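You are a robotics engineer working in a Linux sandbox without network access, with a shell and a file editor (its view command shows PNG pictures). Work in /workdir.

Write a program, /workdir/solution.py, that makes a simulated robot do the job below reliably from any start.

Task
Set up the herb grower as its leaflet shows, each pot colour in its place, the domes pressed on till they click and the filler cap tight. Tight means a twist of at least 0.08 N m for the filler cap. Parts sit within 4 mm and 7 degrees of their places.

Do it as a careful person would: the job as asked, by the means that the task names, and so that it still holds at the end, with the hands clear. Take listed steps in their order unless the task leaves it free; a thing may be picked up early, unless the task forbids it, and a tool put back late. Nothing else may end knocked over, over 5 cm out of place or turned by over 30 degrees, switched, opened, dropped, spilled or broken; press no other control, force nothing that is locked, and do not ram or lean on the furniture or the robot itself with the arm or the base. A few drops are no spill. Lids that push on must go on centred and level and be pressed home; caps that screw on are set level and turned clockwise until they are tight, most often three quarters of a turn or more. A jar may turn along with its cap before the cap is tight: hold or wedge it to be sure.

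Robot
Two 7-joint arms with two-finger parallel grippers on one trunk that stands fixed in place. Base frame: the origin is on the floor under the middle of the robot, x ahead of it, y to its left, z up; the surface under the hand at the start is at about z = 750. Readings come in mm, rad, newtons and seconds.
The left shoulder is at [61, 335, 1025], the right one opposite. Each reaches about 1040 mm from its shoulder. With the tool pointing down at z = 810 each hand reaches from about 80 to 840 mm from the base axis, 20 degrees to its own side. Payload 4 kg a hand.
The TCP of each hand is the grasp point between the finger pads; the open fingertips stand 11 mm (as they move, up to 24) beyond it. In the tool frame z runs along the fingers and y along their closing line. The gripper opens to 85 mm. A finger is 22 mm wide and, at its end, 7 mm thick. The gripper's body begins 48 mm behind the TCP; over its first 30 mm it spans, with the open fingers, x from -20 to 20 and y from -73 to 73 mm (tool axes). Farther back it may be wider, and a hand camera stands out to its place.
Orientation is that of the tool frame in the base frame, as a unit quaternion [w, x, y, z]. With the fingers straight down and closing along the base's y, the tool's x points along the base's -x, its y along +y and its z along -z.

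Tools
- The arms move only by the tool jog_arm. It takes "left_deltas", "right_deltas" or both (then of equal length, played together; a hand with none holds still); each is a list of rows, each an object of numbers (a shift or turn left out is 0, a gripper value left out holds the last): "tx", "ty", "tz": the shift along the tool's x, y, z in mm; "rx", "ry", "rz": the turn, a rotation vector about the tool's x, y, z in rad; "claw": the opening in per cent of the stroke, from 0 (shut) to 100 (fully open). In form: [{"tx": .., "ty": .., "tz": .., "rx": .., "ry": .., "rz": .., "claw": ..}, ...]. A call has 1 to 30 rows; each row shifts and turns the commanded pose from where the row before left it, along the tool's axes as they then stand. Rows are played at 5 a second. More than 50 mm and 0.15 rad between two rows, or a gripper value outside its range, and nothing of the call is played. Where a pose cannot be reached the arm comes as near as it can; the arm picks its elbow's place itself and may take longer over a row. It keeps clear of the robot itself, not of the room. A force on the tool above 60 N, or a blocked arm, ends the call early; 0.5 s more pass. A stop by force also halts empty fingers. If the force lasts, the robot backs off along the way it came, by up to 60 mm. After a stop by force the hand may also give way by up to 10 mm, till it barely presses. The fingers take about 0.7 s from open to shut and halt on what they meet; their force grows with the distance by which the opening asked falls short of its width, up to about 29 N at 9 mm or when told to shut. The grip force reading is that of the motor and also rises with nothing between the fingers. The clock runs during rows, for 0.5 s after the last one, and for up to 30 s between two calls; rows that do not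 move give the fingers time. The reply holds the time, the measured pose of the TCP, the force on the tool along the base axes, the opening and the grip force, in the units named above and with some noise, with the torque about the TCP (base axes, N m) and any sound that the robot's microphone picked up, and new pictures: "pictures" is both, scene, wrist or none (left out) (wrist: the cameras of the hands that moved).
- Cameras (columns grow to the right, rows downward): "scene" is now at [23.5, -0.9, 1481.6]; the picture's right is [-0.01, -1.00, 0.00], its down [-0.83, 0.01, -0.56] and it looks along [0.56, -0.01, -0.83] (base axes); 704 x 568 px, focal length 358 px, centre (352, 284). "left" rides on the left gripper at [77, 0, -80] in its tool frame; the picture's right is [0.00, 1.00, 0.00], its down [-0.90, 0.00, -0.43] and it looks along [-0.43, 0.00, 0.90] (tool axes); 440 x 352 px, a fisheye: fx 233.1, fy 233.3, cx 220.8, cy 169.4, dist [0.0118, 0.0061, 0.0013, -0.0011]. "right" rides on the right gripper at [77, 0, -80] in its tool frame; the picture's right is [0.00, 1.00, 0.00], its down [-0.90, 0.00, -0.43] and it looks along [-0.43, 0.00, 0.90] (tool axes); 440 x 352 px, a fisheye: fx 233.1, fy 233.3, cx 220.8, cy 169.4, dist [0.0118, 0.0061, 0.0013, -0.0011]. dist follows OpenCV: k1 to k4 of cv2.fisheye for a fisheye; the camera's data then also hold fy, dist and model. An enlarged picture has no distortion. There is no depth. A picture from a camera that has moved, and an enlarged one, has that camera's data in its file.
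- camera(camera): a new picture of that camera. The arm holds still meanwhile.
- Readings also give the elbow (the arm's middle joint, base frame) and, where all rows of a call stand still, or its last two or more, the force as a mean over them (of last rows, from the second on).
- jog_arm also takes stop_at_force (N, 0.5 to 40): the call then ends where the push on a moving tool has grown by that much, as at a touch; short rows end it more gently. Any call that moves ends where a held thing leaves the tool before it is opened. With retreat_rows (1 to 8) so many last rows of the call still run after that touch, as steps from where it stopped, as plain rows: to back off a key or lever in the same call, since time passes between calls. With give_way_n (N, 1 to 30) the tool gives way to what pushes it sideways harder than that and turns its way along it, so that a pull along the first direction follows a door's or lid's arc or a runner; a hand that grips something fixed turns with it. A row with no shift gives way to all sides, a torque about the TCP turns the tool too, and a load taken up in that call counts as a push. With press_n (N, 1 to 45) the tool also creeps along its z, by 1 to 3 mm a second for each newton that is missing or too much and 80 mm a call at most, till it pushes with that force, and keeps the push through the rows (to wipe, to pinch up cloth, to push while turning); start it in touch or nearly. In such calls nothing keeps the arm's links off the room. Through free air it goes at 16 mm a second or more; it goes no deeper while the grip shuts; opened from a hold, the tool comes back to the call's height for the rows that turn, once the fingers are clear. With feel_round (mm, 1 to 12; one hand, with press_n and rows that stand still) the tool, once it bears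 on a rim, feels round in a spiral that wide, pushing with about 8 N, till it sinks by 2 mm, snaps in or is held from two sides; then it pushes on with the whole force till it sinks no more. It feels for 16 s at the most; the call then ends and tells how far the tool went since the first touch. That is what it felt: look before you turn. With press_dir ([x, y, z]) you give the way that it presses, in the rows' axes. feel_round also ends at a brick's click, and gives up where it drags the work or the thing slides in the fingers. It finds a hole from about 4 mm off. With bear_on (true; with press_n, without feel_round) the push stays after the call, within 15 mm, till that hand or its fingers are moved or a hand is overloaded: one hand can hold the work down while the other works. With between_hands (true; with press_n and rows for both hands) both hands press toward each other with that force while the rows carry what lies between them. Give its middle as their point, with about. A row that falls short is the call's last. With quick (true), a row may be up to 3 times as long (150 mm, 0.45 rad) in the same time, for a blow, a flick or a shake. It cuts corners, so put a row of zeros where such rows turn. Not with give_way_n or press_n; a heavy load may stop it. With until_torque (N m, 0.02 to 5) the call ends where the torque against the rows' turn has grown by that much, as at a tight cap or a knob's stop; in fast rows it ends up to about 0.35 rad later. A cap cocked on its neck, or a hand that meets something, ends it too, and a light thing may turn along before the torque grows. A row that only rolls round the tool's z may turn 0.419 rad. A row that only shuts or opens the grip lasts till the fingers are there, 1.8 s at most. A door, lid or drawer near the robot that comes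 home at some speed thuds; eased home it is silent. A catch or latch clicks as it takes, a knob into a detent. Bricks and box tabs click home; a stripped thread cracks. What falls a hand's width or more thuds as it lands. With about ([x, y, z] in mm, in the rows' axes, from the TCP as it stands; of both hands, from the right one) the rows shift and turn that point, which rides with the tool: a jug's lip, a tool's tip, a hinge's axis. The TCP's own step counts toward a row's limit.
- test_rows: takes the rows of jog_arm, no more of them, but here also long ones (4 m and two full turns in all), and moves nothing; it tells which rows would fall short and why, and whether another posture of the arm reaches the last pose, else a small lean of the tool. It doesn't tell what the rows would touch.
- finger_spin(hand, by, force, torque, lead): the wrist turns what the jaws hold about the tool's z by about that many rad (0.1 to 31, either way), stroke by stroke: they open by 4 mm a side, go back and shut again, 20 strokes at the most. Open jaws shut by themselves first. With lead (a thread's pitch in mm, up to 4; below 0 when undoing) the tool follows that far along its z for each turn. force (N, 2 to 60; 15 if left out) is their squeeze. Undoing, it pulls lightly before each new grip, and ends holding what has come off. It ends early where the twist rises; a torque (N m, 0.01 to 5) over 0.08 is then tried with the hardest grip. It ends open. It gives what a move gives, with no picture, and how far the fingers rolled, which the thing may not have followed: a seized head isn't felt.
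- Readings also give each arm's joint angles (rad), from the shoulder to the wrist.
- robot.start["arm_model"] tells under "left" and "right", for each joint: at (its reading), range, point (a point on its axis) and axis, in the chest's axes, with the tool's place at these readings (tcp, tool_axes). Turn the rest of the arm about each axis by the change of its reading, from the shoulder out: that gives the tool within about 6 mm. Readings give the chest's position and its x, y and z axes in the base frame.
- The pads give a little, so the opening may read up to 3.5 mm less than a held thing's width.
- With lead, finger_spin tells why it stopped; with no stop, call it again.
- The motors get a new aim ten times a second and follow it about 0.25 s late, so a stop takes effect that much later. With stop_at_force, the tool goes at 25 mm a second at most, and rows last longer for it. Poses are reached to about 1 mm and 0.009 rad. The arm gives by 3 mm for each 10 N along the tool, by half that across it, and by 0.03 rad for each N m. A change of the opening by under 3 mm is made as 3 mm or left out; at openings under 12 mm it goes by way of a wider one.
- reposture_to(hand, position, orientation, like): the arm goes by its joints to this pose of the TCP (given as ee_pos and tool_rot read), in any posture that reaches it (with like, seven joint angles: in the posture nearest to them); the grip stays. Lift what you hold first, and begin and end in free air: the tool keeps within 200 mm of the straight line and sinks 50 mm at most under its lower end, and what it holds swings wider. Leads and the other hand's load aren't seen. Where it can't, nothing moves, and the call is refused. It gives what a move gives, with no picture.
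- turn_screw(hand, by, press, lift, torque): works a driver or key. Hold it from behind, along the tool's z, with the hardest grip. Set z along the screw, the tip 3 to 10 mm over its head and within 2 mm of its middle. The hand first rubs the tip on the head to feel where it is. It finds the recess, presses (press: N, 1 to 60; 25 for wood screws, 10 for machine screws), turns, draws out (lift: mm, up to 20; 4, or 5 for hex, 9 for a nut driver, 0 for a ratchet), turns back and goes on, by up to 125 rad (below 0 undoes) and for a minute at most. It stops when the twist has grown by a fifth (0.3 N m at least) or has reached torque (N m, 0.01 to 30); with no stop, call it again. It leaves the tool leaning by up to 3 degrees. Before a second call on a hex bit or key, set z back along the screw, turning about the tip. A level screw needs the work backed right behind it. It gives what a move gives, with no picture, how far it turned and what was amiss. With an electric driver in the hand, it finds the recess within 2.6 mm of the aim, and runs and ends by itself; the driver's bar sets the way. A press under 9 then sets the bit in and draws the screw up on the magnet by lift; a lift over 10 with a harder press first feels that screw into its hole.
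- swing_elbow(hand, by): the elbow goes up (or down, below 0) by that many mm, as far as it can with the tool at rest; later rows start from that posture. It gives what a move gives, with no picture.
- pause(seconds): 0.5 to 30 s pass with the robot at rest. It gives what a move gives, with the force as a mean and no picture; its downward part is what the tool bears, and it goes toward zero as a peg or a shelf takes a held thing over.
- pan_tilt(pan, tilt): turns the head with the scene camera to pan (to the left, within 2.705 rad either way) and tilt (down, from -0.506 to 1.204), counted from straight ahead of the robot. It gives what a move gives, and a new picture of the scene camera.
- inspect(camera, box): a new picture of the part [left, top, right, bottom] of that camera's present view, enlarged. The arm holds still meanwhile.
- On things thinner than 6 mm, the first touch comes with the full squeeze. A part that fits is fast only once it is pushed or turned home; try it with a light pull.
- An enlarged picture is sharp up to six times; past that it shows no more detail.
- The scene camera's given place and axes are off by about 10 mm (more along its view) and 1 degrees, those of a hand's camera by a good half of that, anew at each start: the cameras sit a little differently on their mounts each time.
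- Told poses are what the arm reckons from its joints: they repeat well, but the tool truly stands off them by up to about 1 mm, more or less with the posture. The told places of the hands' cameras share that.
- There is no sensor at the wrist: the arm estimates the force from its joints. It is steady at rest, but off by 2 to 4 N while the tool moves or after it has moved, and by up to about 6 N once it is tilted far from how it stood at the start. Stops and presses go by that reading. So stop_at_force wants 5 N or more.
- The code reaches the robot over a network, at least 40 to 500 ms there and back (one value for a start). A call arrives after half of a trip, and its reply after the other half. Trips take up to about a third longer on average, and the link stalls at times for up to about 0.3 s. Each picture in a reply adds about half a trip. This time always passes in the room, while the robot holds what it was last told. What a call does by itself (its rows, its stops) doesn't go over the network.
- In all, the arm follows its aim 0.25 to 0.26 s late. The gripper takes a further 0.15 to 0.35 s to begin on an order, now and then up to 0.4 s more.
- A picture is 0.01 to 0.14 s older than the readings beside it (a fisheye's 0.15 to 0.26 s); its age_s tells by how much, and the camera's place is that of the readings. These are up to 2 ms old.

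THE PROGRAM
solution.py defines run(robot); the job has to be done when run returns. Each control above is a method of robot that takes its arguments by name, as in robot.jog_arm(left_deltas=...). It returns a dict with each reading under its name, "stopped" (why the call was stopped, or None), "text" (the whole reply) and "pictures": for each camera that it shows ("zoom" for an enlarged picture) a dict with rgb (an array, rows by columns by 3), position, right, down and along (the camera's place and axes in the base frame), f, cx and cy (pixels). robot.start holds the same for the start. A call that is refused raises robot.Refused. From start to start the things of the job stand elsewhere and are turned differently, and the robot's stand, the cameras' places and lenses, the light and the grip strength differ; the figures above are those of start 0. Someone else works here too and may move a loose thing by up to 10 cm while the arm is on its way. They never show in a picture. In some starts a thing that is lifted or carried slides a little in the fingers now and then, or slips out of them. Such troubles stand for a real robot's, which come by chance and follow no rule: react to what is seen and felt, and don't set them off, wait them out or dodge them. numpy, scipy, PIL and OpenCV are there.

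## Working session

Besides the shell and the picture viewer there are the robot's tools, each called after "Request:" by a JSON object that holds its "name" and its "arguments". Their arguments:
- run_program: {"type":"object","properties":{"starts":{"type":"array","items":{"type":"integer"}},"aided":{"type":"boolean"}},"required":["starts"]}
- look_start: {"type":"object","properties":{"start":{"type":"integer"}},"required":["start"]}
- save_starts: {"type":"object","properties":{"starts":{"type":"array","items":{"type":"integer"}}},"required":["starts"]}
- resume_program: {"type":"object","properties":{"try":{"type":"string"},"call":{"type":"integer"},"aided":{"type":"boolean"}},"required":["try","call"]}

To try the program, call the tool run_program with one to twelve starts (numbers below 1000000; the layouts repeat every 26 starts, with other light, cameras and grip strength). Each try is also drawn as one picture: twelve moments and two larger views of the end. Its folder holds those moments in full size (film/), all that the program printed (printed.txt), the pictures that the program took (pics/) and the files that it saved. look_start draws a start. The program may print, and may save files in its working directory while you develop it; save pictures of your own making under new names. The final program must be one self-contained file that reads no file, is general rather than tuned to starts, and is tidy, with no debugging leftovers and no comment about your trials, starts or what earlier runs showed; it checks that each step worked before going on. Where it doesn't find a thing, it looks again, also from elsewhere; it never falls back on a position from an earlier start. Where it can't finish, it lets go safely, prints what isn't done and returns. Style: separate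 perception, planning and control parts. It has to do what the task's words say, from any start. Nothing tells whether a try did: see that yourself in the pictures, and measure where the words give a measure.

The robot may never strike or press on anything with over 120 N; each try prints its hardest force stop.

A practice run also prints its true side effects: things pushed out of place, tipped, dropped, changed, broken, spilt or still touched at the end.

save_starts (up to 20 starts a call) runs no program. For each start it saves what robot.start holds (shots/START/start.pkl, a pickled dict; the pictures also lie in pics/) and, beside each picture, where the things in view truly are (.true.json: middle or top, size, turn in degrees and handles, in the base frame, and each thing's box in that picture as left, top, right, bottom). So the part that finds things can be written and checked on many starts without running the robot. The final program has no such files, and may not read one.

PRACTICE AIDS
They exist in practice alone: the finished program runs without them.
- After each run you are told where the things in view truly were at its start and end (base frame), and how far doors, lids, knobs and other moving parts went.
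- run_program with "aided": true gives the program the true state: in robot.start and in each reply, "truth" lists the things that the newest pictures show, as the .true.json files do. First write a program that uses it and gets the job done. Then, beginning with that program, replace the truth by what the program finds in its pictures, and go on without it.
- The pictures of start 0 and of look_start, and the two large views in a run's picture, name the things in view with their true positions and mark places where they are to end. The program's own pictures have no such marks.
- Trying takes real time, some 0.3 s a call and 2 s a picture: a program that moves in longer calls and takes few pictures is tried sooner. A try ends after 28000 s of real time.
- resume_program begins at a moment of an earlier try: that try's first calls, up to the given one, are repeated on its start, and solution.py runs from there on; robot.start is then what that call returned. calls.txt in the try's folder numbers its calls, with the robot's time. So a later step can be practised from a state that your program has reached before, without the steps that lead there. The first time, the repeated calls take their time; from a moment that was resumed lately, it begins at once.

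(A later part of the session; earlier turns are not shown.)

```bash
cd /workdir; cat dev/p0*.py dev/p1*.py
```

```text
"""Sets up the herb grower as its leaflet shows.

The parts of this file, in order: geometry, the kit, perception, planning, control, the job.
Lengths are in mm and angles in rad; the base frame has x ahead, y to the left and z up.
"""
import copy
from functools import lru_cache

import cv2
import numpy as np
from scipy.spatial import ConvexHull
from scipy.spatial.transform import Rotation

# ======================================================================================
# Geometry
# ======================================================================================

X, Y, Z = np.eye(3)
DEG = np.pi / 180


def turn(vector):
    """The rotation matrix of a rotation vector."""
    return cv2.Rodrigues(np.asarray(vector, float))[0]


def turn_vector(matrix):
    return Rotation.from_matrix(matrix).as_rotvec()


def unit(vector):
    return vector / (np.linalg.norm(vector, axis=-1, keepdims=True) + 1e-12)


def length(vector):
    return float(np.linalg.norm(vector))


def wrap(angle):
    return (angle + np.pi) % (2 * np.pi) - np.pi


def ramp(value, low, high):
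    """0 at `low`, 1 at `high` and beyond; `high` may be the smaller one."""
    return np.clip((value - low) / (high - low), 0, 1)


def bearing(vector):
    return float(np.arctan2(vector[1], vector[0]))


def angle_between(a, b):
    return float(np.arctan2(length(np.cross(a, b)), a @ b))


def turn_onto(a, b):
    """The least rotation that takes direction a to direction b."""
    return turn(unit(np.cross(a, b)) * angle_between(a, b))


class Pose:
    """A rigid transform; `@` chains poses and calling it moves points."""

    def __init__(self, p=(0, 0, 0), R=np.eye(3)):
        self.p = np.array(p, float)
        self.R = np.array(R, float)

    def __matmul__(self, other):
        return Pose(self.R @ other.p + self.p, self.R @ other.R)

    def __call__(self, points):
        return np.asarray(points, float) @ self.R.T + self.p

    def inverse(self):
        return Pose(-self.R.T @ self.p, self.R.T)

    def shifted(self, by):
        return Pose(self.p + by, self.R)

    def moved(self, twist, pivot):
        """Shifted by twist[:3] and turned by twist[3:] about the point `pivot`."""
        R = turn(twist[3:])
        return Pose(R @ (self.p - pivot) + pivot + twist[:3], R @ self.R)


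def flat_pose(x, y, z, yaw=0.0):
    return Pose((x, y, z), turn(Z * yaw))


def box(xs, ys, zs):
    """The corners of a box."""
    return np.array([(x, y, z) for x in xs for y in ys for z in zs], float)


def plate(xs, ys, z):
    return box(xs, ys, (z,))


def lathe(profile, at=(0, 0), sides=48):
    """The vertices of a round convex solid from its (radius, height) pairs."""
    a = np.arange(sides) * 2 * np.pi / sides
    return np.vstack([np.c_[at[0] + r * np.cos(a), at[1] + r * np.sin(a), np.full(sides, float(z))]
                      for r, z in profile])


def faces(solid):
    """The planes (outward normal, offset) that bound a convex solid."""
    return np.unique(ConvexHull(solid).equations.round(5), axis=0)


def skin(solids, spacing):
    """Points all over the surface of some convex solids."""
    points = []
    for solid in solids:
        for corners in solid[ConvexHull(solid).simplices]:
            n = int(np.ceil(1.5 * np.linalg.norm(corners - np.roll(corners, 1, 0), axis=1).max() / spacing))
            points.append(np.array([(i, j, n - i - j) for i in range(n + 1) for j in range(n + 1 - i)]) @ corners / n)
    points = np.vstack(list(solids) + points)
    return points[np.unique(np.round(points / spacing), axis=0, return_index=True)[1]]


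# ======================================================================================
# The kit: the shapes of its parts, and their places as the leaflet shows them
# ======================================================================================

TABLE = 750.0


class Grip:
    """Where a part may be held, in the part's own frame."""

    def __init__(self, point, width, depth, axis=None, firm=True):
        self.point = np.array(point, float)     # midway between the pads
        self.width = width
        self.depth = depth                      # how far below the point the fingers reach
        self.axis = axis                        # the closing line; None for any line across a round part
        self.firm = firm                        # whether the part can be pushed home by it


class Kind:
    """A kind of part. Its frame has z up and the origin under the part as it stands when mounted."""

    def __init__(self, name, colour, solids, count=1, marks=None, holes=(), rings=(), grips=(), rests=None,
                 is_round=False, shading=None, alike=()):
        self.name, self.colour, self.count = name, colour, count
        self.solids = solids                    # convex pieces that make up its body
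        self.marks = marks or solids            # convex pieces whose outline shows in pictures
        self.holes = holes                      # pairs of the upper and lower edge of each hole
        self.rings = rings                      # circles round it that show from close by
        self.grips = grips
        self.is_round = is_round
        self.shading = shading                  # its marks' edges: +1 lighter, -1 darker, 0 either, None by colour
        self.rests = rests or [np.eye(3)]       # the attitudes in which it can lie, the likeliest first
        self.points = np.vstack(solids)
        self.middle = (self.points.min(0) + self.points.max(0)) / 2
        self.size = float(np.ptp(self.points, axis=0).max())
        self.height = float(np.ptp(self.points[:, 2]))
        self.faces = [faces(solid) for solid in solids]
        self.skin = skin(solids, 8)
        if is_round:
            alike = [Z * yaw for yaw in np.arange(15, 360, 15) * DEG]
        self.close = self                       # the features to know it by in the hand and in its seat
        self.symmetries = [Pose()] + [Pose().moved(np.r_[0, 0, 0, vector], self.middle) for vector in alike]

    def showing(self, marks=(), holes=(), rings=(), shading=0):
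        """This kind with other features to know it by."""
        kind = copy.copy(self)
        kind.marks, kind.holes, kind.rings, kind.shading = list(marks), holes, rings, shading
        return kind

    def squeezed(self, line, share):
        """This round kind as it looks while a grip along a line leaves it a share of its width."""
        across = np.cross(line, Z)
        squeeze = np.eye(3) + (1 - share) * (0.1 * np.outer(across, across) - np.outer(line, line))
        return self.showing([mark @ squeeze for mark in self.marks], rings=[ring @ squeeze for ring in self.rings],
                            shading=self.shading)


def lying(rise):
    """The attitude of a round part on its side, its top end raised by this angle."""
    return turn(Y * (np.pi / 2 - rise))


POT_SHOULDER, POT_STEP, POT_TOP, POT_FLOOR = 39.5, 43.8, 51.0, 3.3


def pot_kind(colour, count):
    solids = [lathe([(13, 0), (18, POT_SHOULDER)]), lathe([(22.3, POT_SHOULDER), (22.3, 50), (21.3, POT_TOP)])]
    return Kind(colour + ' pot', colour, solids, count, grips=[Grip((0, 0, 45.5), 44.6, 10.5)],
                rests=[np.eye(3), lying(12.7 * DEG), turn(Y * np.pi)], is_round=True)


POTS = {'green': pot_kind('green', 2), 'yellow': pot_kind('yellow', 2), 'purple': pot_kind('purple', 1)}
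PLUG = Kind('plug', 'brown', [lathe([(9.8, 0), (12.5, 54)])], 5, grips=[Grip((0, 0, 48), 24.5, 11)],
            rests=[np.eye(3), lying(2.9 * DEG)], is_round=True)
DOME = Kind('dome', 'clear', [lathe([(18.6, 0), (19, 1), (19, 31), (17, 34), (11, 36.3), (0, 37)])], 5,
            rings=[lathe([(19, z)]) for z in (9.4, 11.3, 30.3)],
            grips=[Grip((0, 0, 19), 38, 8.5)], rests=[np.eye(3), lying(0)], is_round=True)
CAP = Kind('filler cap', 'orange', [lathe([(15, 0), (15, 14)])], grips=[Grip((0, 0, 8), 30, 4.5)], is_round=True)
FLOAT_COLLAR = 50.0
FLOAT_HEAD = [lathe([(10.5, FLOAT_COLLAR), (10.5, 53.3)]), lathe([(7.5, 53.3), (7.5, 78), (5.5, 80)])]
FLOAT = Kind('level float', 'red', [lathe([(6, 0), (6, FLOAT_COLLAR)])] + FLOAT_HEAD, marks=FLOAT_HEAD,
             grips=[Grip((0, 0, 67), 15, 11)], rests=[np.eye(3), lying(5 * DEG)], is_round=True)
POLE_LENGTH = 190.0
POLE = Kind('lamp pole', 'grey', [box((-6, 6), (-10, 10), (0, POLE_LENGTH))], shading=+1, rests=[lying(0)],
            marks=[box((-6,), (-10, 10), (0, POLE_LENGTH))], alike=np.eye(3) * np.pi,
            grips=[Grip((0, 0, 150), 20, 5, Y), Grip((0, 0, 40), 20, 5, Y),
                   Grip((0, 0, 95), 20, 5, Y, firm=False)])
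LAMP_SOCKET = 30.0
LAMP_BLOCKS = [((-111.5, -56.8), (-84.7, 84.7), (0, 8)), ((-99.5, -10.3), (-8.8, 8.8), (8, 25)),
               ((-10.3, 10.3), (-14.2, 14.2), (2, 31.8))]
LAMP = Kind('lamp', 'grey', [box(*block) for block in LAMP_BLOCKS], shading=+1,
            marks=[plate(xs, ys, zs[1]) for xs, ys, zs in LAMP_BLOCKS],
            grips=[Grip((0, 0, 20), 28.4, 13, Y), Grip((-66, 0, 18), 17.6, 8.5, Y, firm=False),
                   Grip((-84, 30, 4), 54.7, 3, X, firm=False), Grip((-84, -30, 4), 54.7, 3, X, firm=False)])

# The deck's frame is the tank's but for its height: x runs to the back, where the socket is, and y to the left.
DECK_LIP, DECK_TOP, NECK_TOP = 8.0, 12.5, 25.5
POT_PLACES = [('green', (34.5, 75)), ('purple', (34.5, 0)), ('yellow', (34.5, -75)),
              ('yellow', (-32, 40)), ('green', (-32, -40))]
FLOAT_PLACE, CAP_PLACE = (-44, 96), (-44, -95.5)
DECK_HOLES = [(18.3, place) for _, place in POT_PLACES] + [(6.8, FLOAT_PLACE)]
DECK_PLATE = box((-75, 75), (-120, 120), (DECK_LIP, DECK_TOP))
DECK = Kind('pot deck', 'dark', [DECK_PLATE, box((-71, 71), (-116, 116), (0, DECK_LIP)),
                                 box((-35, -5), (-5, 5), (DECK_TOP, 31)),
                                 lathe([(11, DECK_TOP), (11, NECK_TOP)], CAP_PLACE)], shading=-1,
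            marks=[DECK_PLATE], grips=[Grip((-20, 0, 23), 10, 8.5, Y)],
            holes=[(lathe([(r, DECK_TOP)], at), lathe([(r, DECK_LIP)], at)) for r, at in DECK_HOLES])
TANK_RIM, SOCKET_X, SOCKET_FLOOR = 69.5, 84.7, 29.7
TANK = Kind('tank', 'grey', [box((-75, 75), (-120, 120), (0, TANK_RIM)), box((75, 94), (-13.6, 13.6), (0, TANK_RIM))],
            marks=[plate((-75, 75), (-120, 120), TANK_RIM), plate((75.4, 94), (-13.6, 13.6), TANK_RIM)], shading=+1,
            holes=[(plate((-71.5, 71.5), (-116.5, 116.5), TANK_RIM),) * 2,
                   (plate((SOCKET_X - 6.4, SOCKET_X + 6.4), (-10.3, 10.3), TANK_RIM),) * 2])
RACK_PLATE = 5.0
RACK = Kind('rack', 'dark', [box((-21.5, 21.5), (-142, 142), (0, RACK_PLATE))] +
            [lathe([(14, RACK_PLATE), (14, 18)], (0, y), 12) for y in (122, 72, 22, -28, -78)] +
            [lathe([(10, RACK_PLATE), (10, 25)], (0, -126), 12)],
            marks=[box((-21.5, 21.5), (-142, 142), (0, RACK_PLATE))], shading=-1)

DECK.close = DECK.showing([box((-75.2, 75.2), (-120.2, 120.2), (DECK_LIP, DECK_TOP))], shading=-1)
FLOAT.close = FLOAT.showing(FLOAT.solids)
POLE.close = POLE.showing(POLE.solids + [plate((-6, 6), (-10, 10), POLE_LENGTH)])
LAMP.close = LAMP.showing(LAMP.marks)

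KINDS = [RACK, DECK, LAMP, POLE, *POTS.values(), PLUG, CAP, FLOAT, DOME]


class Thing:
    """One part, where it is believed to be."""

    def __init__(self, kind, pose, score=1.0):
        self.kind, self.pose, self.score = kind, pose, score

    @property
    def middle(self):
        return self.pose(self.kind.middle)

    @property
    def upright(self):
        return self.pose.R[2, 2] > 0.95

    @property
    def bottom(self):
        return self.pose(self.kind.points)[:, 2].min()

    @property
    def top(self):
        return self.pose(self.kind.points)[:, 2].max()

    def solids(self):
        return [self.pose(solid) for solid in self.kind.solids]

    def depth_of(self, points):
        """How deep each point lies inside this part; below zero outside it."""
        local = self.pose.inverse()(points)
        return np.max([-(local @ planes[:, :3].T + planes[:, 3]).max(-1) for planes in self.kind.faces], axis=0)

    def hides(self, eye, points):
        """Which points lie behind this part as seen from `eye`."""
        hidden = np.zeros(len(points), bool)
        inverse = self.pose.inverse()
        eye, rays = inverse(eye), (points - eye) @ self.pose.R
        for planes in self.kind.faces:
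            outside, rate = planes[:, :3] @ eye + planes[:, 3] - 0.3, rays @ planes[:, :3].T
            crossing = -outside / np.where(rate == 0, 1e-9, rate)
            enters, leaves = np.where(rate < 0, crossing, 0).max(1), np.where(rate >= 0, crossing, 0.995).min(1)
            hidden |= enters < leaves
        return hidden


def resting(kind, attitude, yaw, xy, floor):
    """The pose of a part that rests on a level floor with its middle over xy."""
    R = turn(Z * yaw) @ attitude
    middle = R @ kind.middle
    return Pose((xy[0] - middle[0], xy[1] - middle[1], floor - (kind.points @ R[2]).min()), R)


class Seat:
    """Where a part is to go: its pose on the part in another seat, and how it goes in."""

    def __init__(self, kind, base, offset, mouth=None, entry=0.0, drop=0.0, push=0.0, thread=0.0):
        self.kind, self.base, self.offset = kind, base, offset
        self.mouth = mouth                      # the features of the carrier to aim by
        self.entry = entry                      # how far above its seat the part can first touch something
        self.drop = drop                        # from how far above its seat it may be left to slide home
        self.push = push                        # the force that it is pressed home with
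        self.thread = thread                    # how much of the way it has to be screwed
        self.part = None                        # the part in it, once that is mounted

    @property
    def carrier(self):
        return self.base and self.base.part

    @property
    def pose(self):
        return self.carrier.pose @ self.offset if self.base else self.offset


def leaflet():
    """The seats of the grower in the order of the leaflet's steps; the first is the tank's."""
    *pot_holes, float_hole = (DECK.showing(holes=[hole]) for hole in DECK.holes)
    bore = lathe([(8.4, NECK_TOP)], CAP_PLACE)
    neck = DECK.showing([lathe([(10.9, NECK_TOP)], CAP_PLACE)], [(bore, bore)])
    socket = TANK.showing(TANK.marks[1:], TANK.holes[1:])

    tank = Seat(TANK, None, Pose())
    deck = Seat(DECK, tank, Pose((0, 0, TANK_RIM - DECK_LIP)), TANK, DECK_LIP)
    pots = [Seat(POTS[colour], deck, Pose((*place, DECK_TOP - POT_SHOULDER)), hole, POT_SHOULDER, drop=14)
            for (colour, place), hole in zip(POT_PLACES, pot_holes)]
    rims = [pot.kind.showing(pot.kind.marks[1:], shading=None) for pot in pots]
    plugs = [Seat(PLUG, pot, Pose((0, 0, POT_FLOOR)), rim, POT_TOP - POT_FLOOR, drop=22) for pot, rim in zip(pots, rims)]
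    domes = [Seat(DOME, pot, Pose((0, 0, POT_STEP)), rim, 16, push=28) for pot, rim in zip(pots, rims)]
    cap = Seat(CAP, deck, Pose((*CAP_PLACE, NECK_TOP - 11)), neck, 11, push=10, thread=5.5)
    level = Seat(FLOAT, deck, Pose((*FLOAT_PLACE, DECK_TOP - FLOAT_COLLAR)), float_hole, FLOAT_COLLAR, drop=14)
    pole = Seat(POLE, tank, Pose((SOCKET_X, 0, SOCKET_FLOOR)), socket, TANK_RIM - SOCKET_FLOOR, push=12)
    lamp = Seat(LAMP, pole, Pose((0, 0, POLE_LENGTH - LAMP_SOCKET)), None, LAMP_SOCKET - 2, push=10)
    return [tank, deck, *pots, *plugs, *domes, cap, level, pole, lamp]


# ---- The hand, in the tool frame -------------------------------------------------------

STROKE = 85.0
CAMERA = Pose((77, 0, -80), np.array([[0, -0.9032, -0.4293], [1, 0, 0], [0, -0.4293, 0.9032]]))
HAND_BODY = [lathe([(36, -76), (46, -135), (47, -310)], sides=16), box((-64, -35), (-22, 22), (-128, -68)),
             box((35, 104), (-17, 17), (-114, -72)), box((35, 84), (-50, 50), (-168, -122))]


def tip_reach(gap):
    """How far the fingertips stand beyond the TCP at this opening; they swing on links."""
    return float(np.sqrt(57.15 ** 2 - (gap / 2 - 5.2) ** 2) - 32.8)


def finger_solids(gap, tip=None):
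    half, tip = gap / 2, tip_reach(gap) if tip is None else tip
    finger = np.vstack([plate((-11, 11), (half, half + 7), tip), plate((-11, 11), (half, half + 13), tip - 36)])
    link = np.vstack([plate((-14, 14), (half, half + 16), tip - 36), plate((-20, 20), (half - 4, half + 31), tip - 50),
                      plate((-20, 20), (0, max(half + 31, 50)), -78)])
    return [finger, finger * (1, -1, 1), link, link * (1, -1, 1), box((-20, 20), (-38, 38), (-78, -48))]


@lru_cache(maxsize=None)
def hand_skin(gap, width):
    """Points on the hand, its body padded, its fingers this far apart and as far out as when they hold that width."""
    solids = finger_solids(gap, tip_reach(width))
    body = [solid + 7 * np.sign(solid - solid.mean(0)) for solid in HAND_BODY]
    return np.vstack([skin(solids[:2], 4), skin(solids[2:], 9), skin(body, 14)])
```

```bash
cd /workdir; sed -n 1,340p dev/p2*.py
```

```text
# ======================================================================================
# Perception
# ======================================================================================

def disc(radius):
    size = 2 * max(1, int(round(radius))) + 1
    return cv2.getStructuringElement(cv2.MORPH_ELLIPSE, (size, size))


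def log_colour(rgb):
    """Brightness, red over green and blue over green, as logarithms."""
    value = np.log(cv2.GaussianBlur(rgb.astype(np.float32), (0, 0), 0.8) + 6)
    return np.stack([value.mean(-1), value[..., 0] - value[..., 1], value[..., 2] - value[..., 1]], -1)


def wood_colour(rgb):
    """The log colour of the table top in a wide picture: the reference for that camera's colours."""
    colour = log_colour(rgb).reshape(-1, 3)
    light, red, blue = colour.T
    return np.median(colour[(light > 4.2) & (abs(red - 0.07) < 0.15) & (blue > -0.6) & (blue < -0.13)], axis=0)


def fill(mask, pixels, value=1):
    """Paints the convex hull of some pixels."""
    hull = cv2.convexHull(np.round(np.clip(pixels, -1e4, 1e4) * 16).astype(np.int32))
    cv2.fillConvexPoly(mask, hull, value, cv2.LINE_8, 4)


def sample(image, pixels):
    pixels = pixels.astype(np.float32)
    return cv2.remap(image, pixels[..., 0], pixels[..., 1], cv2.INTER_LINEAR, borderMode=cv2.BORDER_REPLICATE)


class Camera:
    """What has been learnt about one camera: its colour cast and how it sits off its told place."""

    def __init__(self, name, rgb):
        self.name = name
        self.wood = wood_colour(rgb)
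        self.mount = np.zeros(6)


class View:
    """A picture without distortion, with the place that it was taken from."""

    def __init__(self, picture, camera, fingers):
        u, _, v = np.linalg.svd(np.array([picture['right'], picture['down'], picture['along']]).T)
        self.told = Pose(picture['position'], u @ v)
        self.camera = camera
        self.f = picture['f']
        self.centre = np.array([picture['cx'], picture['cy']]) - 0.5
        self.rgb = cv2.GaussianBlur(picture['rgb'].astype(np.float32), (0, 0), 0.6)
        self.colour = log_colour(picture['rgb']) - camera.wood
        self.shape = self.rgb.shape[:2]
        self.fingers = fingers                  # solids of the hand that stand in the view
        self._likeness = {}

    @property
    def blind(self):
        return self.cover(self.fingers, self.f / 90)

    def eye(self, mount=None):
        mount = self.camera.mount if mount is None else mount
        return self.told @ Pose(mount[:3], turn(mount[3:]))

    def project(self, points, mount=None):
        local = self.eye(mount).inverse()(points)
        return local[..., :2] / np.maximum(local[..., 2:], 5) * self.f + self.centre

    def unproject(self, pixel, z):
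        eye = self.eye()
        ray = eye.R @ np.r_[(np.asarray(pixel) - self.centre) / self.f, 1]
        return eye.p + ray * (z - eye.p[2]) / min(ray[2], -1e-3)

    def scale(self, point):
        """Pixels per mm at a point."""
        return self.f / max(20.0, self.eye().inverse()(point)[2])

    @property
    def table_scale(self):
        return self.scale(self.unproject(np.array(self.shape[::-1]) / 2, TABLE + 25))

    def holds(self, pixels, margin=0):
        return np.all((pixels >= margin) & (pixels <= np.array(self.shape[::-1]) - 1 - margin), axis=-1)

    def cover(self, solids, grow=0):
        """The mask of the pixels that some solids cover."""
        mask = np.zeros(self.shape, np.uint8)
        for solid in solids:
            fill(mask, self.project(solid))
        return (cv2.dilate(mask, disc(grow)) if grow else mask) > 0

    def shows(self, points, covers=()):
        """Which points are in the picture, behind neither the fingers nor any of some things."""
        eye, pixels = self.eye(), self.project(points)
        shown = self.holds(pixels, 4) & (eye.inverse()(points)[:, 2] > 20)
        shown[shown] = ~self.blind[tuple(np.round(pixels[shown]).astype(int).T[::-1])]
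        for cover in covers:
            rays = unit(points[shown] - eye.p)
            if np.any(np.linalg.norm(np.cross(rays, cover.middle - eye.p), axis=1) < 0.8 * cover.kind.size):
                shown[shown] = ~cover.hides(eye.p, points[shown])
        return shown

    def likeness(self, colour):
        """For each pixel, from 0 to 1, how much it looks like this colour."""
        if colour not in self._likeness:
            self._likeness[colour] = self._compute_likeness(colour).astype(np.float32)
        return self._likeness[colour]

    def _compute_likeness(self, colour):
        light, red, blue = np.moveaxis(self.colour, -1, 0)
        plain = ramp(red, 0.1, 0.05) * ramp(red, -0.3, -0.2) * ramp(blue, 0.55, 0.42)
        if colour == 'green':
            return ramp(red, -0.18, -0.32) * ramp(blue, 0.35, 0.2)
        if colour == 'yellow':
            return ramp(blue, -0.2, -0.4) * ramp(red, -0.15, -0.05) * ramp(red, 0.42, 0.3)
        if colour == 'purple':
            return ramp(blue, 0.45, 0.65) * ramp(red, 0.02, 0.14)
        if colour == 'orange':
            return ramp(red, 0.28, 0.42) * ramp(blue + 0.4 * red, 0.02, -0.1)
        if colour == 'red':
            return ramp(red, 0.35, 0.6) * ramp(blue + 0.4 * red, -0.05, 0.1) * ramp(blue, 0.55, 0.4)
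        if colour == 'brown':
            peat = (ramp(red, 0.04, 0.09) * ramp(red, 0.45, 0.33) * ramp(light, -0.05, -0.25)
                    * ramp(blue, -0.42, -0.28) * ramp(blue, 0.3, 0.18))
            sprout = np.maximum(ramp(red + blue, -0.08, -0.16), ramp(light, -0.6, -0.75) * ramp(blue, 0.1, 0.05))
            near_peat = cv2.dilate(cv2.erode(peat, disc(1)), disc(7 * self.table_scale))
            return np.maximum(peat, sprout * ramp(red, 0.14, 0.1) * near_peat)
        if colour == 'dark':
            return plain * ramp(blue, 0.08, 0.16) * ramp(light, -0.25, -0.45)
        if colour == 'grey':
            return plain * ramp(blue, 0.11, 0.18) * ramp(light, -0.5, -0.3)
        if colour == 'wood':
            return (ramp(red, -0.13, -0.08) * ramp(red, 0.4, 0.3) * ramp(light + ramp(red, 0.1, 0.2), -0.75, -0.6)
                    * ramp(blue, -0.3, -0.2) * ramp(blue - 0.1 * ramp(light, -0.1, 0.1) - 0.3 * np.maximum(red, 0), 0.08, 0.05))
        return plain * ramp(light, -0.7, -0.45) * ramp(self._narrow(blue), 0.04, 0.12)

    def _narrow(self, channel):
        """What stands out of a channel over no more than a dome's width: not glare, nor large grey things."""
        radius = 26 * self.table_scale
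        step = max(1, int(radius / 8))
        small = cv2.resize(np.maximum(channel, -0.02), None, fx=1 / step, fy=1 / step, interpolation=cv2.INTER_AREA)
        broad = cv2.morphologyEx(small, cv2.MORPH_OPEN, disc(radius / step))
        return channel - cv2.resize(broad, self.shape[::-1])


# ---- Fitting a shape to the edges in pictures ----------------------------------------------

def contour(view, pose, solid, spacing=4.0):
    """Points of a convex solid along its outline in a view, with the outward directions in the picture."""
    pixels = view.project(pose(solid))
    order = cv2.convexHull(pixels.astype(np.float32), returnPoints=False)[:, 0]
    start, end = order, np.roll(order, -1)
    sides = pixels[end] - pixels[start]
    lengths = np.linalg.norm(sides, axis=1) + 1e-9
    ends = np.cumsum(lengths)
    along = np.linspace(0, ends[-1], int(np.clip(ends[-1] / spacing, 16, 240)), endpoint=False)
    side = np.searchsorted(ends, along, 'right')
    share = 1 - (ends[side] - along) / lengths[side]
    points = solid[start[side]] + share[:, None] * (solid[end[side]] - solid[start[side]])
    normals = unit(sides[side][:, ::-1] * (1, -1))
    normals *= np.sign(np.sum(normals * (view.project(pose(points)) - pixels[order].mean(0)), axis=1))[:, None]
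    return points, normals


def depth_inside(pixels, corners):
    """How many pixels deep some pixels lie inside the convex hull of the corners."""
    hull = cv2.convexHull(corners.astype(np.float32))
    return np.array([cv2.pointPolygonTest(hull, (float(u), float(v)), True) for u, v in pixels])


def outline(view, kind, pose):
    """The points of a part that make edges from a view's standpoint, with their outward directions."""
    found = []
    for index, mark in enumerate(kind.marks):
        points, normals = contour(view, pose, mark)
        pixels = view.project(pose(points))
        flat = np.ptp(mark[:, 2]) == 0
        covers = kind.solids[index + 1:len(kind.marks)] if flat else kind.marks[:index] + kind.marks[index + 1:]
        keep = np.ones(len(points), bool)
        for cover in covers:
            keep &= depth_inside(pixels, view.project(pose(cover))) < -1
        found.append((points[keep], normals[keep]))
    for upper, lower in kind.holes:
        for edge, other in [(upper, lower)] if upper is lower else [(upper, lower), (lower, upper)]:
            points, normals = contour(view, pose, edge)
            keep = depth_inside(view.project(pose(points)), view.project(pose(other))) > -0.05
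            found.append((points[keep], -normals[keep]))
    for ring in kind.rings if view.scale(pose.p) > 3 else ():
        points, normals = contour(view, pose, ring)
        keep = np.sum(points[:, :2] * (pose.inverse()(view.eye().p) - points)[:, :2], axis=1) > 0
        found.append((points[keep], normals[keep]))
    return [np.vstack(column) for column in zip(*found)]


def share_shown(view, thing, covers=()):
    """The share of a part's outline that is in sight in a view."""
    if view.eye().inverse()(thing.middle)[2] < 30 or not view.holds(view.project(thing.middle), -300):
        return 0.0
    return view.shows(thing.pose(outline(view, thing.kind, thing.pose)[0]), covers).mean()


class Edges:
    """The edges found in one view near where a part's outline is expected."""

    def __init__(self, view, kind, pose, covers, reach):
        self.view = view
        points, normals = outline(view, kind, pose)
        shown = view.shows(pose(points), covers)
        points, normals = points[shown], normals[shown]
        self.expected = len(points)
        if not self.expected:
            self.points, self.normals, self.pixels = points, normals, normals
            return
        pixels = view.project(pose(points))
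        span = int(np.ceil(2 * reach))
        steps = np.arange(-span - 5, span + 6) / 2
        lines = pixels[:, None] + normals[:, None] * steps[None, :, None]
        slope = np.gradient(sample(view.rgb, lines), 0.5, axis=1)
        if kind.shading:
            strength = np.maximum(0, -kind.shading * slope[..., 2 if kind.shading > 0 else 1])
            weight = 1
        elif kind.shading == 0 or kind.rings and view.scale(pose.p) > 3:
            strength, weight = np.linalg.norm(slope, axis=-1), 1
        else:
            strength = np.linalg.norm(slope, axis=-1) / np.sqrt(3)
            like = sample(view.likeness(kind.colour), lines)
            weight = (0.1 + np.roll(like, 4, axis=1)) * (1 - 0.8 * np.roll(like, -4, axis=1))
        peak = (strength >= np.roll(strength, 1, axis=1)) & (strength >= np.roll(strength, -1, axis=1))
        merit = (np.sqrt(strength) * weight * peak * np.exp(-0.5 * (steps / reach) ** 2))[:, 5:-5]
        rows, best = np.arange(len(points)), merit.argmax(1) + 5
        before, at, after = (strength[rows, best + shift] for shift in (-1, 0, 1))
        offset = steps[best] + 0.25 * (before - after) / np.minimum(before - 2 * at + after, -1e-6)
        keep = (merit.max(1) > 0) & (at > 2.0)
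        self.points, self.normals = points[keep], normals[keep]
        self.pixels = (pixels + normals * offset[:, None])[keep]

    def misses(self, pose, mount=None):
        """How far, in pixels, the outline at this pose lies off the found edges."""
        return np.sum((self.view.project(pose(self.points), mount) - self.pixels) * self.normals, axis=1)


def robust_solve(misses, start, sigma, tolerance):
    """The parameters that best remove the misses, disregarding outliers, held near zero by their sigmas."""
    x = start.copy()
    for _ in range(4):
        now = misses(x)
        slopes = np.array([(misses(x + step) - now) / 0.01 for step in np.diag(sigma * 0.01)]).T
        weighted = slopes.T * (0.5 / (1 + (now / tolerance) ** 2) ** 2)
        x -= sigma * np.linalg.solve(weighted @ slopes + np.eye(len(x)), weighted @ now + x / sigma)
    return x


def agreement(edges, pose):
    """The share of the expected outline that has an edge right on it."""
    hits = sum(np.sum(abs(e.misses(pose)) < max(1.0, 0.35 * e.view.scale(pose.p))) for e in edges)
    return hits / max(20, sum(e.expected for e in edges))


def fit(views, thing, sigma, reach=5.0, axes=np.eye(3), pivot=None, covers=()):
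    """The pose at which a part's outline lies on the edges in some views, and how well it does.

    `sigma` tells how far the part may be off along and about the axes; `covers` are things that may hide it.
    """
    sigma = np.maximum(np.array(sigma, float), 1e-5)
    pivot = thing.middle if pivot is None else pivot

    def posed(x):
        return thing.pose.moved(np.r_[axes @ x[:3], axes @ x[3:]], pivot)

    x = np.zeros(6)
    for share in (1, 0.6, 0.3, 0.15, 0.1):
        reaches = [max(2.0, share * reach * view.scale(thing.middle)) for view in views]
        edges = [Edges(view, thing.kind, posed(x), covers, r) for view, r in zip(views, reaches)]
        x = robust_solve(lambda x: np.concatenate([e.misses(posed(x)) for e in edges]), x, sigma, max(reaches) / 2.5)
    return posed(x), agreement(edges, posed(x))


def scan(view, thing, twists, pivot, step, covers=()):
    """For each twist about a pivot, how much of a part's outline it puts within about `step` mm of edges."""
    points, normals = outline(view, thing.kind, thing.pose)
    points, normals = (rows[::len(points) // 200 + 1] for rows in (thing.pose(points), normals))
    blur = max(1.0, 0.5 * step * view.scale(thing.middle))
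    image = np.log(cv2.GaussianBlur(view.rgb, (0, 0), blur) + 20)
    across, down = (cv2.Sobel(image, cv2.CV_32F, *order, ksize=1) * blur for order in ((1, 0), (0, 1)))
    tensor = np.dstack([(across * across).sum(-1), 2 * (across * down).sum(-1), (down * down).sum(-1)])
    weights = np.c_[normals[:, 0] ** 2, normals.prod(1), normals[:, 1] ** 2]
    like = view.likeness(thing.kind.colour)
    unknown = (view.blind | view.cover([solid for cover in covers for solid in cover.solids()], 3)).astype(np.float32)
    scores = []
    for batch in np.array_split(twists, len(twists) // 2000 + 1):
        turns = Rotation.from_rotvec(batch[:, 3:]).as_matrix()
        pixels = view.project((points - pivot) @ turns.transpose(0, 2, 1) + pivot + batch[:, None, :3])
        tensors = sample(tensor, pixels)
        score = (np.sum(tensors * weights, axis=-1) / (tensors[..., 0] + tensors[..., 2] + 0.03 ** 2)) ** 2
        if thing.kind.shading != 0 and not thing.kind.rings:
            score += 0.5 * (sample(like, pixels - 2.5 * blur * normals) - sample(like, pixels + 2.5 * blur * normals))
        scores.append(np.where(view.holds(pixels) & (sample(unknown, pixels) < 0.5), score, 0.3).mean(1))
    return np.concatenate(scores)


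def seek(view, thing, reach, step, yaws=(0.0,), covers=()):
    """Like `fit`, for a part that may have slid this far on its support and turned by one of some yaws."""
    shifts = np.arange(-reach, reach + step / 2, step)
    places = box(shifts, shifts, yaws)
    twists = np.c_[places[:, :2], np.zeros((len(places), 3)), places[:, 2]]
    scores = scan(view, thing, twists, thing.middle, step, covers) - 0.03 * np.linalg.norm(places[:, :2], axis=1) / reach
    near = Thing(thing.kind, thing.pose.moved(twists[scores.argmax()], thing.middle))
    return fit([view], near, (2 * step, 2 * step, 0, 0, 0, 0.03 * (len(yaws) > 1)), 2 * step, covers=covers)


def fit_held(view, load, grip, axes, gap, slid=False):
    """The pose of a part between the fingers, and how well it fits.

    The axes are those at the time of the grasp: level across the fingers, along their closing line, and up.
    A part can be off along the first; one that has slid also along the last and about the second.
    """
    pivot, kind = load.pose(grip.point), load.kind.close
    if kind.is_round:
        kind = kind.squeezed(load.pose.R.T @ axes[:, 1], min(1, (gap + 0.8) / grip.width))
    thing = Thing(kind, load.pose)
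    lever = np.linalg.norm(kind.points - grip.point, axis=1).max()
    for step, counts in ((1.2, (7, 8, 10)), (0.5, (4, 4, 4))) if slid else ((0.5, (8, 0, 0)),):
        steps = box(*(np.arange(-count, count + 1) * step for count in counts))
        twists = np.c_[steps[:, :2] @ axes[:, [0, 2]].T, np.outer(steps[:, 2] / lever, axes[:, 1])]
        scores = scan(view, thing, twists, pivot, step) - 0.006 * np.linalg.norm(steps, axis=1)
        thing.pose = thing.pose.moved(twists[scores.argmax()], pivot)
    sigma = (1, 0.3, 1, 0.005, 0.02, 0.005) if slid else (1, 0.3, 0.08, 0.003, 0.003, 0.005)
    return fit([view], thing, sigma, 1.0, axes, pivot)


def fit_resting(views, thing, reach=5.0, covers=(), height=0.0):
    """Fits a part that can only slide and turn on its support."""
    spins = 0 if thing.kind.is_round and abs(thing.pose.R[2, 2]) > 0.9 else 0.1
    return fit(views, thing, (reach, reach, height, 0, 0, spins), reach, covers=covers)


# ---- Finding parts by colour and silhouette ------------------------------------------------
```

```bash
cd /workdir; sed -n 341,640p dev/p2*.py
```

```text
class Finder:
    """Matches the silhouettes of one kind of part to the patches of its colour in one view."""

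    def __init__(self, view, kind, floor, covers):
        self.view, self.kind, self.floor = view, kind, floor
        scale = view.table_scale
        self.shrink = min(1.0, (100 if kind.size > 100 else 36) / (kind.size * scale))
        self.scale = scale * self.shrink
        self.border = int(kind.size * self.scale) + 8
        like = view.likeness(kind.colour)
        if kind.size < 100:
            like = cv2.morphologyEx(like, cv2.MORPH_CLOSE, disc(2.5 * scale))
        self.like = self._shrunk(like, 0)
        self.known = self._shrunk((~(view.blind | view.cover(covers, 2))).astype(np.float32), 0)
        self.like *= self.known

    def _shrunk(self, image, outside):
        small = cv2.resize(image, None, fx=self.shrink, fy=self.shrink, interpolation=cv2.INTER_AREA)
        return cv2.copyMakeBorder(small, *[self.border] * 4, cv2.BORDER_CONSTANT, value=outside)

    def _project(self, points):
        return (self.view.project(points) + 0.5) * self.shrink - 0.5 + self.border

    def _unproject(self, pixel, z):
        return self.view.unproject((pixel - self.border + 0.5) / self.shrink - 0.5, z)

    def _silhouette(self, pose):
        """The part's mask, and the pixel at which that mask begins."""
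        marks = [self._project(pose(mark)) for mark in self.kind.marks]
        corner = np.floor(np.vstack(marks).min(0)).astype(int) - 5
        size = np.minimum(np.ceil(np.vstack(marks).max(0)).astype(int) + 6 - corner, 400)
        mask = np.zeros(size[::-1], np.uint8)
        for mark in marks:
            fill(mask, mark - corner)
        for upper, _ in self.kind.holes:
            fill(mask, self._project(pose(upper)) - corner, 0)
        return mask, corner

    def _match(self, pose, reach):
        """Slides the silhouette by up to `reach` pixels; gives the best score and the pose there."""
        mask, corner = self._silhouette(pose)
        low = np.maximum(corner - reach, 0)
        high = np.minimum(corner + mask.shape[::-1] + reach, self.like.shape[::-1])
        if np.any(high - low < mask.shape[::-1]) or not mask.any():
            return 0.0, pose
        window = np.s_[low[1]:high[1], low[0]:high[0]]
        like, unknown = self.like[window], 1 - self.known[window]
        inner = mask.astype(np.float32)
        ring = cv2.dilate(inner, disc(4)) - inner
        scores = (cv2.matchTemplate(like + 0.5 * unknown, inner / inner.sum(), cv2.TM_CCORR)
                  - cv2.matchTemplate(like + 0.1 * unknown, ring / ring.sum(), cv2.TM_CCORR))
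        _, score, _, at = cv2.minMaxLoc(scores)
        middle = pose(np.vstack(self.kind.marks).mean(0))
        return score, pose.shifted(self._unproject(self._project(middle) + low + at - corner, middle[2]) - middle)

    def _candidates(self, pixel, attitude):
        steps = 1 if self.kind.is_round and abs(attitude[2, 2]) > 0.9 else 24 if self.kind.is_round else 90
        for yaw in np.arange(steps) * 2 * np.pi / steps:
            pose = resting(self.kind, attitude, yaw, (0, 0), self.floor)
            middle = pose(np.vstack(self.kind.marks).mean(0))
            yield pose.shifted(self._unproject(pixel, middle[2]) - middle)

    def _best(self, pixel, reach):
        best = (0.0, None)
        for rank, attitude in enumerate(self.kind.rests):
            _, pose = max((self._match(pose, reach) for pose in self._candidates(pixel, attitude)), key=lambda m: m[0])
            score, pose = self._match(pose, 3)
            best = max(best, (score - 0.03 * bool(rank), pose), key=lambda m: m[0])
            if best[0] > 0.85:
                break
        return best

    def find(self):
        """The parts of this kind that the view shows."""
        things = []
        count, labels, stats, _ = cv2.connectedComponentsWithStats((self.like > 0.5).astype(np.uint8))
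        for label in range(1, count):
            for _ in range(3):
                pixels = np.argwhere((labels == label) & (self.like > 0.5))[:, ::-1]
                if len(pixels) < 20:
                    break
                area = self._silhouette(next(self._candidates(pixels.mean(0), self.kind.rests[0])))[0].sum()
                if not 0.3 < len(pixels) / max(area, 1) < 5:
                    break
                reach = int(max(5, np.ptp(pixels, axis=0).max() * (0.2 if len(pixels) < 1.3 * area else 0.5)))
                score, pose = self._best(pixels.mean(0), reach)
                if score < 0.45:
                    break
                things.append(Thing(self.kind, pose, score))
                used = np.zeros(self.like.shape, np.uint8)
                for mark in self.kind.marks:
                    fill(used, self._project(pose(mark)))
                used = cv2.dilate(used, disc(1)) > 0
                self.like[used], self.known[used] = 0, 0
        return things


def colour_match(view, thing, covers):
    """How much more a part's silhouette has of the part's colour than the ring around it."""
    inner = view.cover([thing.pose(mark) for mark in thing.kind.marks])
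    inner &= ~view.cover([thing.pose(upper) for upper, _ in thing.kind.holes])
    ring = view.cover(thing.solids(), 6 * view.scale(thing.middle)) & ~view.cover(thing.solids(), 1)
    clear = ~view.blind & ~view.cover([solid for cover in covers for solid in cover.solids()])
    like = view.likeness(thing.kind.colour)
    inside, around = (like[mask & clear].sum() / max(10, np.sum(mask & clear)) for mask in (inner, ring))
    return inside - 0.7 * around


# ---- The tank, and the cameras' mounts as measured on it --------------------------------------

def tank_rim(view, near, reach, yaws):
    """The tank within `reach` of a place, by the thin light line of its rim; None if it doesn't show.

    Its rim is sought at several heights, since the camera may be nearer or farther than it is told to be.
    """
    cell, best = 1.5, (0.2, None)
    steps = np.arange(-reach - 150, reach + 150, cell)
    xs, ys = np.meshgrid(near[0] + steps, near[1] + steps)
    for floor in TABLE + np.arange(-21, 22, 7 if reach < 100 else 14):
        pixels = view.project(np.stack([xs, ys, np.full_like(xs, floor + TANK_RIM)], -1))
        light = sample(np.log(view.rgb[..., 2] + 6), pixels)
        line = ramp(cv2.morphologyEx(light, cv2.MORPH_TOPHAT, disc(4)), 0.02, 0.12) * view.holds(pixels)
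        line = cv2.GaussianBlur((line * sample(view.likeness('grey'), pixels)).astype(np.float32), (0, 0), 1.2)
        for yaw in yaws:
            template = np.zeros((200, 200), np.float32)
            corners = flat_pose(0, 0, 0, yaw)(plate((-73.2, 73.2), (-118.2, 118.2), 0))[[0, 1, 3, 2], :2] / cell + 100
            cv2.polylines(template, [np.round(corners).astype(np.int32)], True, 1.0)
            _, score, _, at = cv2.minMaxLoc(cv2.matchTemplate(line, template / template.sum(), cv2.TM_CCORR))
            if score > best[0]:
                best = (score, Thing(TANK, flat_pose(xs[0, at[0] + 100], ys[at[1] + 100, 0], floor, yaw), score))
    return best[1]


def sight_tank(view, near, reach, yaws):
    """The tank as one view shows it, scored by how well its shape fits; None if it doesn't show."""
    seen = tank_rim(view, near, reach, yaws)
    if seen:
        seen.pose, seen.score = fit([view], seen, (5, 5, 10, 0.015, 0.015, 0.02), 5.0)
    return seen if seen and seen.score > 0.75 else None


def find_tank(views):
    """The tank as the best of some views from above shows it; None if none does."""
    tanks = filter(None, (sight_tank(view, view.eye().p, 260, np.arange(-30, 31, 2) * DEG) for view in views))
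    tank = max(tanks, key=lambda thing: thing.score, default=None)
    return tank and Thing(TANK, flat_pose(*tank.pose.p[:2], TABLE, bearing(tank.pose.R[:, 0])))


def calibrate(views, tank):
    """Solves for the tank's pose and for the mounts of the cameras of some views; gives the views that bear it out."""
    edges = []
    for view in views:
        seen = sight_tank(view, tank.middle, 40, bearing(tank.pose.R[:, 0]) + np.arange(-3, 3.1, 1.5) * DEG)
        if seen:
            edges.append(Edges(view, TANK, seen.pose, (), 2.0))
    cameras = list({e.view.camera.name: e.view.camera for e in edges}.values())
    sigma = np.r_[30, 30, 0.3, 0.05, np.tile([5, 5, 8, 0.012, 0.012, 0.012], len(cameras))]

    def posed(x):
        return tank.pose.moved(np.r_[x[:3], 0, 0, x[3]], tank.pose.p)

    def misses(x):
        return np.concatenate([e.misses(posed(x), x[4:].reshape(-1, 6)[cameras.index(e.view.camera)]) for e in edges])

    if edges:
        x = np.zeros(len(sigma))
        for tolerance in (100, 10, 3, 1):
            x = robust_solve(misses, x, sigma, tolerance)
        tank.pose = posed(x)
        for camera, mount in zip(cameras, x[4:].reshape(-1, 6)):
            camera.mount = mount
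    return [e.view for e in edges if np.median(abs(e.misses(tank.pose))) < e.view.scale(tank.middle)]


# ---- What is on the table ------------------------------------------------------------------

CELL, MAP_CORNER, MAP_SHAPE = 2.0, np.array([100.0, -900.0]), (520, 900)
TALLEST = 330.0                                 # the height taken for what no view sees past


def overlap(a, b):
    """Whether two things would have to share the same room."""
    if RACK in (a.kind, b.kind) and (a.kind.is_round or b.kind.is_round):
        return False
    if length(a.middle - b.middle) > 0.7 * (a.kind.size + b.kind.size):
        return False
    return any(other.depth_of(np.vstack([thing.pose(thing.kind.skin)] + [s.mean(0) for s in thing.solids()])).max() > 2.2
               for thing, other in ((a, b), (b, a)))


def paint(things, grow=0):
    """A map of the table with the height of some things."""
    heights = np.full(MAP_SHAPE, TABLE, np.float32)
    solids = [solid for thing in things for solid in thing.solids()]
    for solid in sorted(solids, key=lambda solid: solid[:, 2].max()):
        fill(heights, (solid[:, :2] - MAP_CORNER)[:, ::-1] / CELL, float(solid[:, 2].max()))
    return cv2.dilate(heights, disc(grow / CELL)) if grow else heights


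class Bench:
    """What is known of the table: the grower so far, the loose parts, and the heights of all else."""

    def __init__(self, tank):
        self.tank = tank
        self.built = [tank]
        self.loose = []
        self.clutter = np.full(MAP_SHAPE, TABLE, np.float32)

    def things(self, but=None):
        return [thing for thing in self.built + self.loose if thing is not but]

    def parts(self, kind):
        """The loose parts of a kind; of more sightings than the kit has parts, the surest ones."""
        left = kind.count - sum(thing.kind is kind for thing in self.built)
        return sorted((thing for thing in self.loose if thing.kind is kind), key=lambda thing: -thing.score)[:left]

    def move_grower(self, change):
        for thing in self.built:
            thing.pose = change @ thing.pose

    def track_grower(self, view, covers=(), far=False):
        """Follows the grower to where a view shows it; tells whether it does show it."""
        base = self.built[:2][-1]
        thing, covers = Thing(base.kind.close, base.pose), [*covers, *self.built[2:]]
        if far:
            pose, quality = seek(view, thing, 112, 4, np.arange(-30, 31, 2) * DEG, covers)
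        else:
            pose, quality = fit([view], thing, (2, 2, 0, 0, 0, 0.01), 4.0, covers=covers)
        if quality > 0.7:
            self.move_grower(pose @ base.pose.inverse())
        return quality > 0.7

    def floor(self, thing):
        """The height of what a thing stands on."""
        for rack in self.parts(RACK):
            if thing.kind.is_round and rack.depth_of(np.r_[thing.middle[:2], TABLE + RACK_PLATE / 2]) > 0:
                return TABLE + RACK_PLATE
        return TABLE

    def _judge(self, views, thing):
        """Fits a thing anew to the views that show it well, and scores it; None if there are none."""
        views = [view for view in views if share_shown(view, thing, self.built) > 0.7]
        if not views:
            return None
        thing = Thing(thing.kind, thing.pose.shifted(Z * (self.floor(thing) - thing.bottom)))
        thing.pose, edges = fit_resting(views, thing, 5.0, self.built)
        colour = np.mean([colour_match(view, thing, self.built) for view in views])
        thing.score = (edges + colour) / 2 - 0.06 * (abs(thing.pose.R[2] - thing.kind.rests[0][2]).max() > 0.3)
        return thing

    def _recheck(self, views, thing):
        """A known thing as some views show it now; a glimpse at the border only tells that it is still there."""
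        seen = self._judge(views, thing)
        central = any(view.holds(view.project(thing.middle), 0.2 * view.shape[0]) for view in views)
        return seen if seen and (central or seen.score < 0.4) else thing

    def notice(self, views):
        """Brings the loose things up to date with what some views show."""
        covers = [solid for thing in self.built for solid in thing.solids()]
        for kind in KINDS:
            if sum(thing.kind is kind for thing in self.built) == kind.count:
                continue
            sightings = [self._recheck(views, thing) for thing in self.loose if thing.kind is kind]
            for view in views:
                for thing in Finder(view, kind, TABLE, covers).find():
                    if not any(other.score > 0.7 and length(thing.middle - other.middle) < 8 for other in sightings):
                        sightings += filter(None, [self._judge(views, thing)])
            others = [thing for thing in self.loose if thing.kind is not kind]
            self.loose = []
            for thing in sorted(others + sightings, key=lambda thing: -thing.score):
                if thing.score > 0.5 and thing.middle[0] > 260 and not any(overlap(thing, other) for other in self.things()):
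                    self.loose.append(thing)
        self.clutter[paint(self.sure_things(), 12) > TABLE] = TABLE

    def sure_things(self):
        return self.built + [thing for kind in KINDS for thing in self.parts(kind)]

    def carve(self, views):
        """Maps the unknown things: they stand where no view sees the table, as high as no view sees past them."""
        known = [solid for thing in self.sure_things() for solid in thing.solids()]
        cells = np.stack(np.meshgrid(*(np.arange(1, n, 2) for n in MAP_SHAPE), indexing='ij'), -1) * CELL + MAP_CORNER
        heights, seen = np.full(cells.shape[:2], TALLEST, np.float32), np.zeros(cells.shape[:2], bool)
        for view in views:
            other = ~((view.likeness('wood') > 0.4) | view.cover(known, 5))
            other = cv2.morphologyEx(other.astype(np.uint8), cv2.MORPH_OPEN, disc(2))
            other = cv2.morphologyEx(other, cv2.MORPH_CLOSE, disc(10)).astype(np.float32)
            blind = view.blind.astype(np.float32)
            for height in (0, 160, 200, 240, 280):
                pixels = view.project(np.dstack([cells, np.full(heights.shape, TABLE + max(height, 4))]))
                shown = view.holds(pixels) & (sample(blind, pixels) < 0.5)
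                heights[shown & (sample(other, pixels) < 0.5) & (heights > height)] = height
                seen |= shown & (height == 0)
        table = np.zeros(heights.shape, np.uint8)
        fill(table, np.argwhere(cv2.erode((heights == 0).astype(np.uint8), disc(4)))[:, ::-1])
        heights[~(seen & (table > 0)) & (cells[..., 0] < self.tank.middle[0] + 200)] = 0
        heights = cv2.morphologyEx(heights, cv2.MORPH_OPEN, disc(1))
        self.clutter = TABLE + cv2.resize(heights, MAP_SHAPE[::-1], interpolation=cv2.INTER_NEAREST)
```

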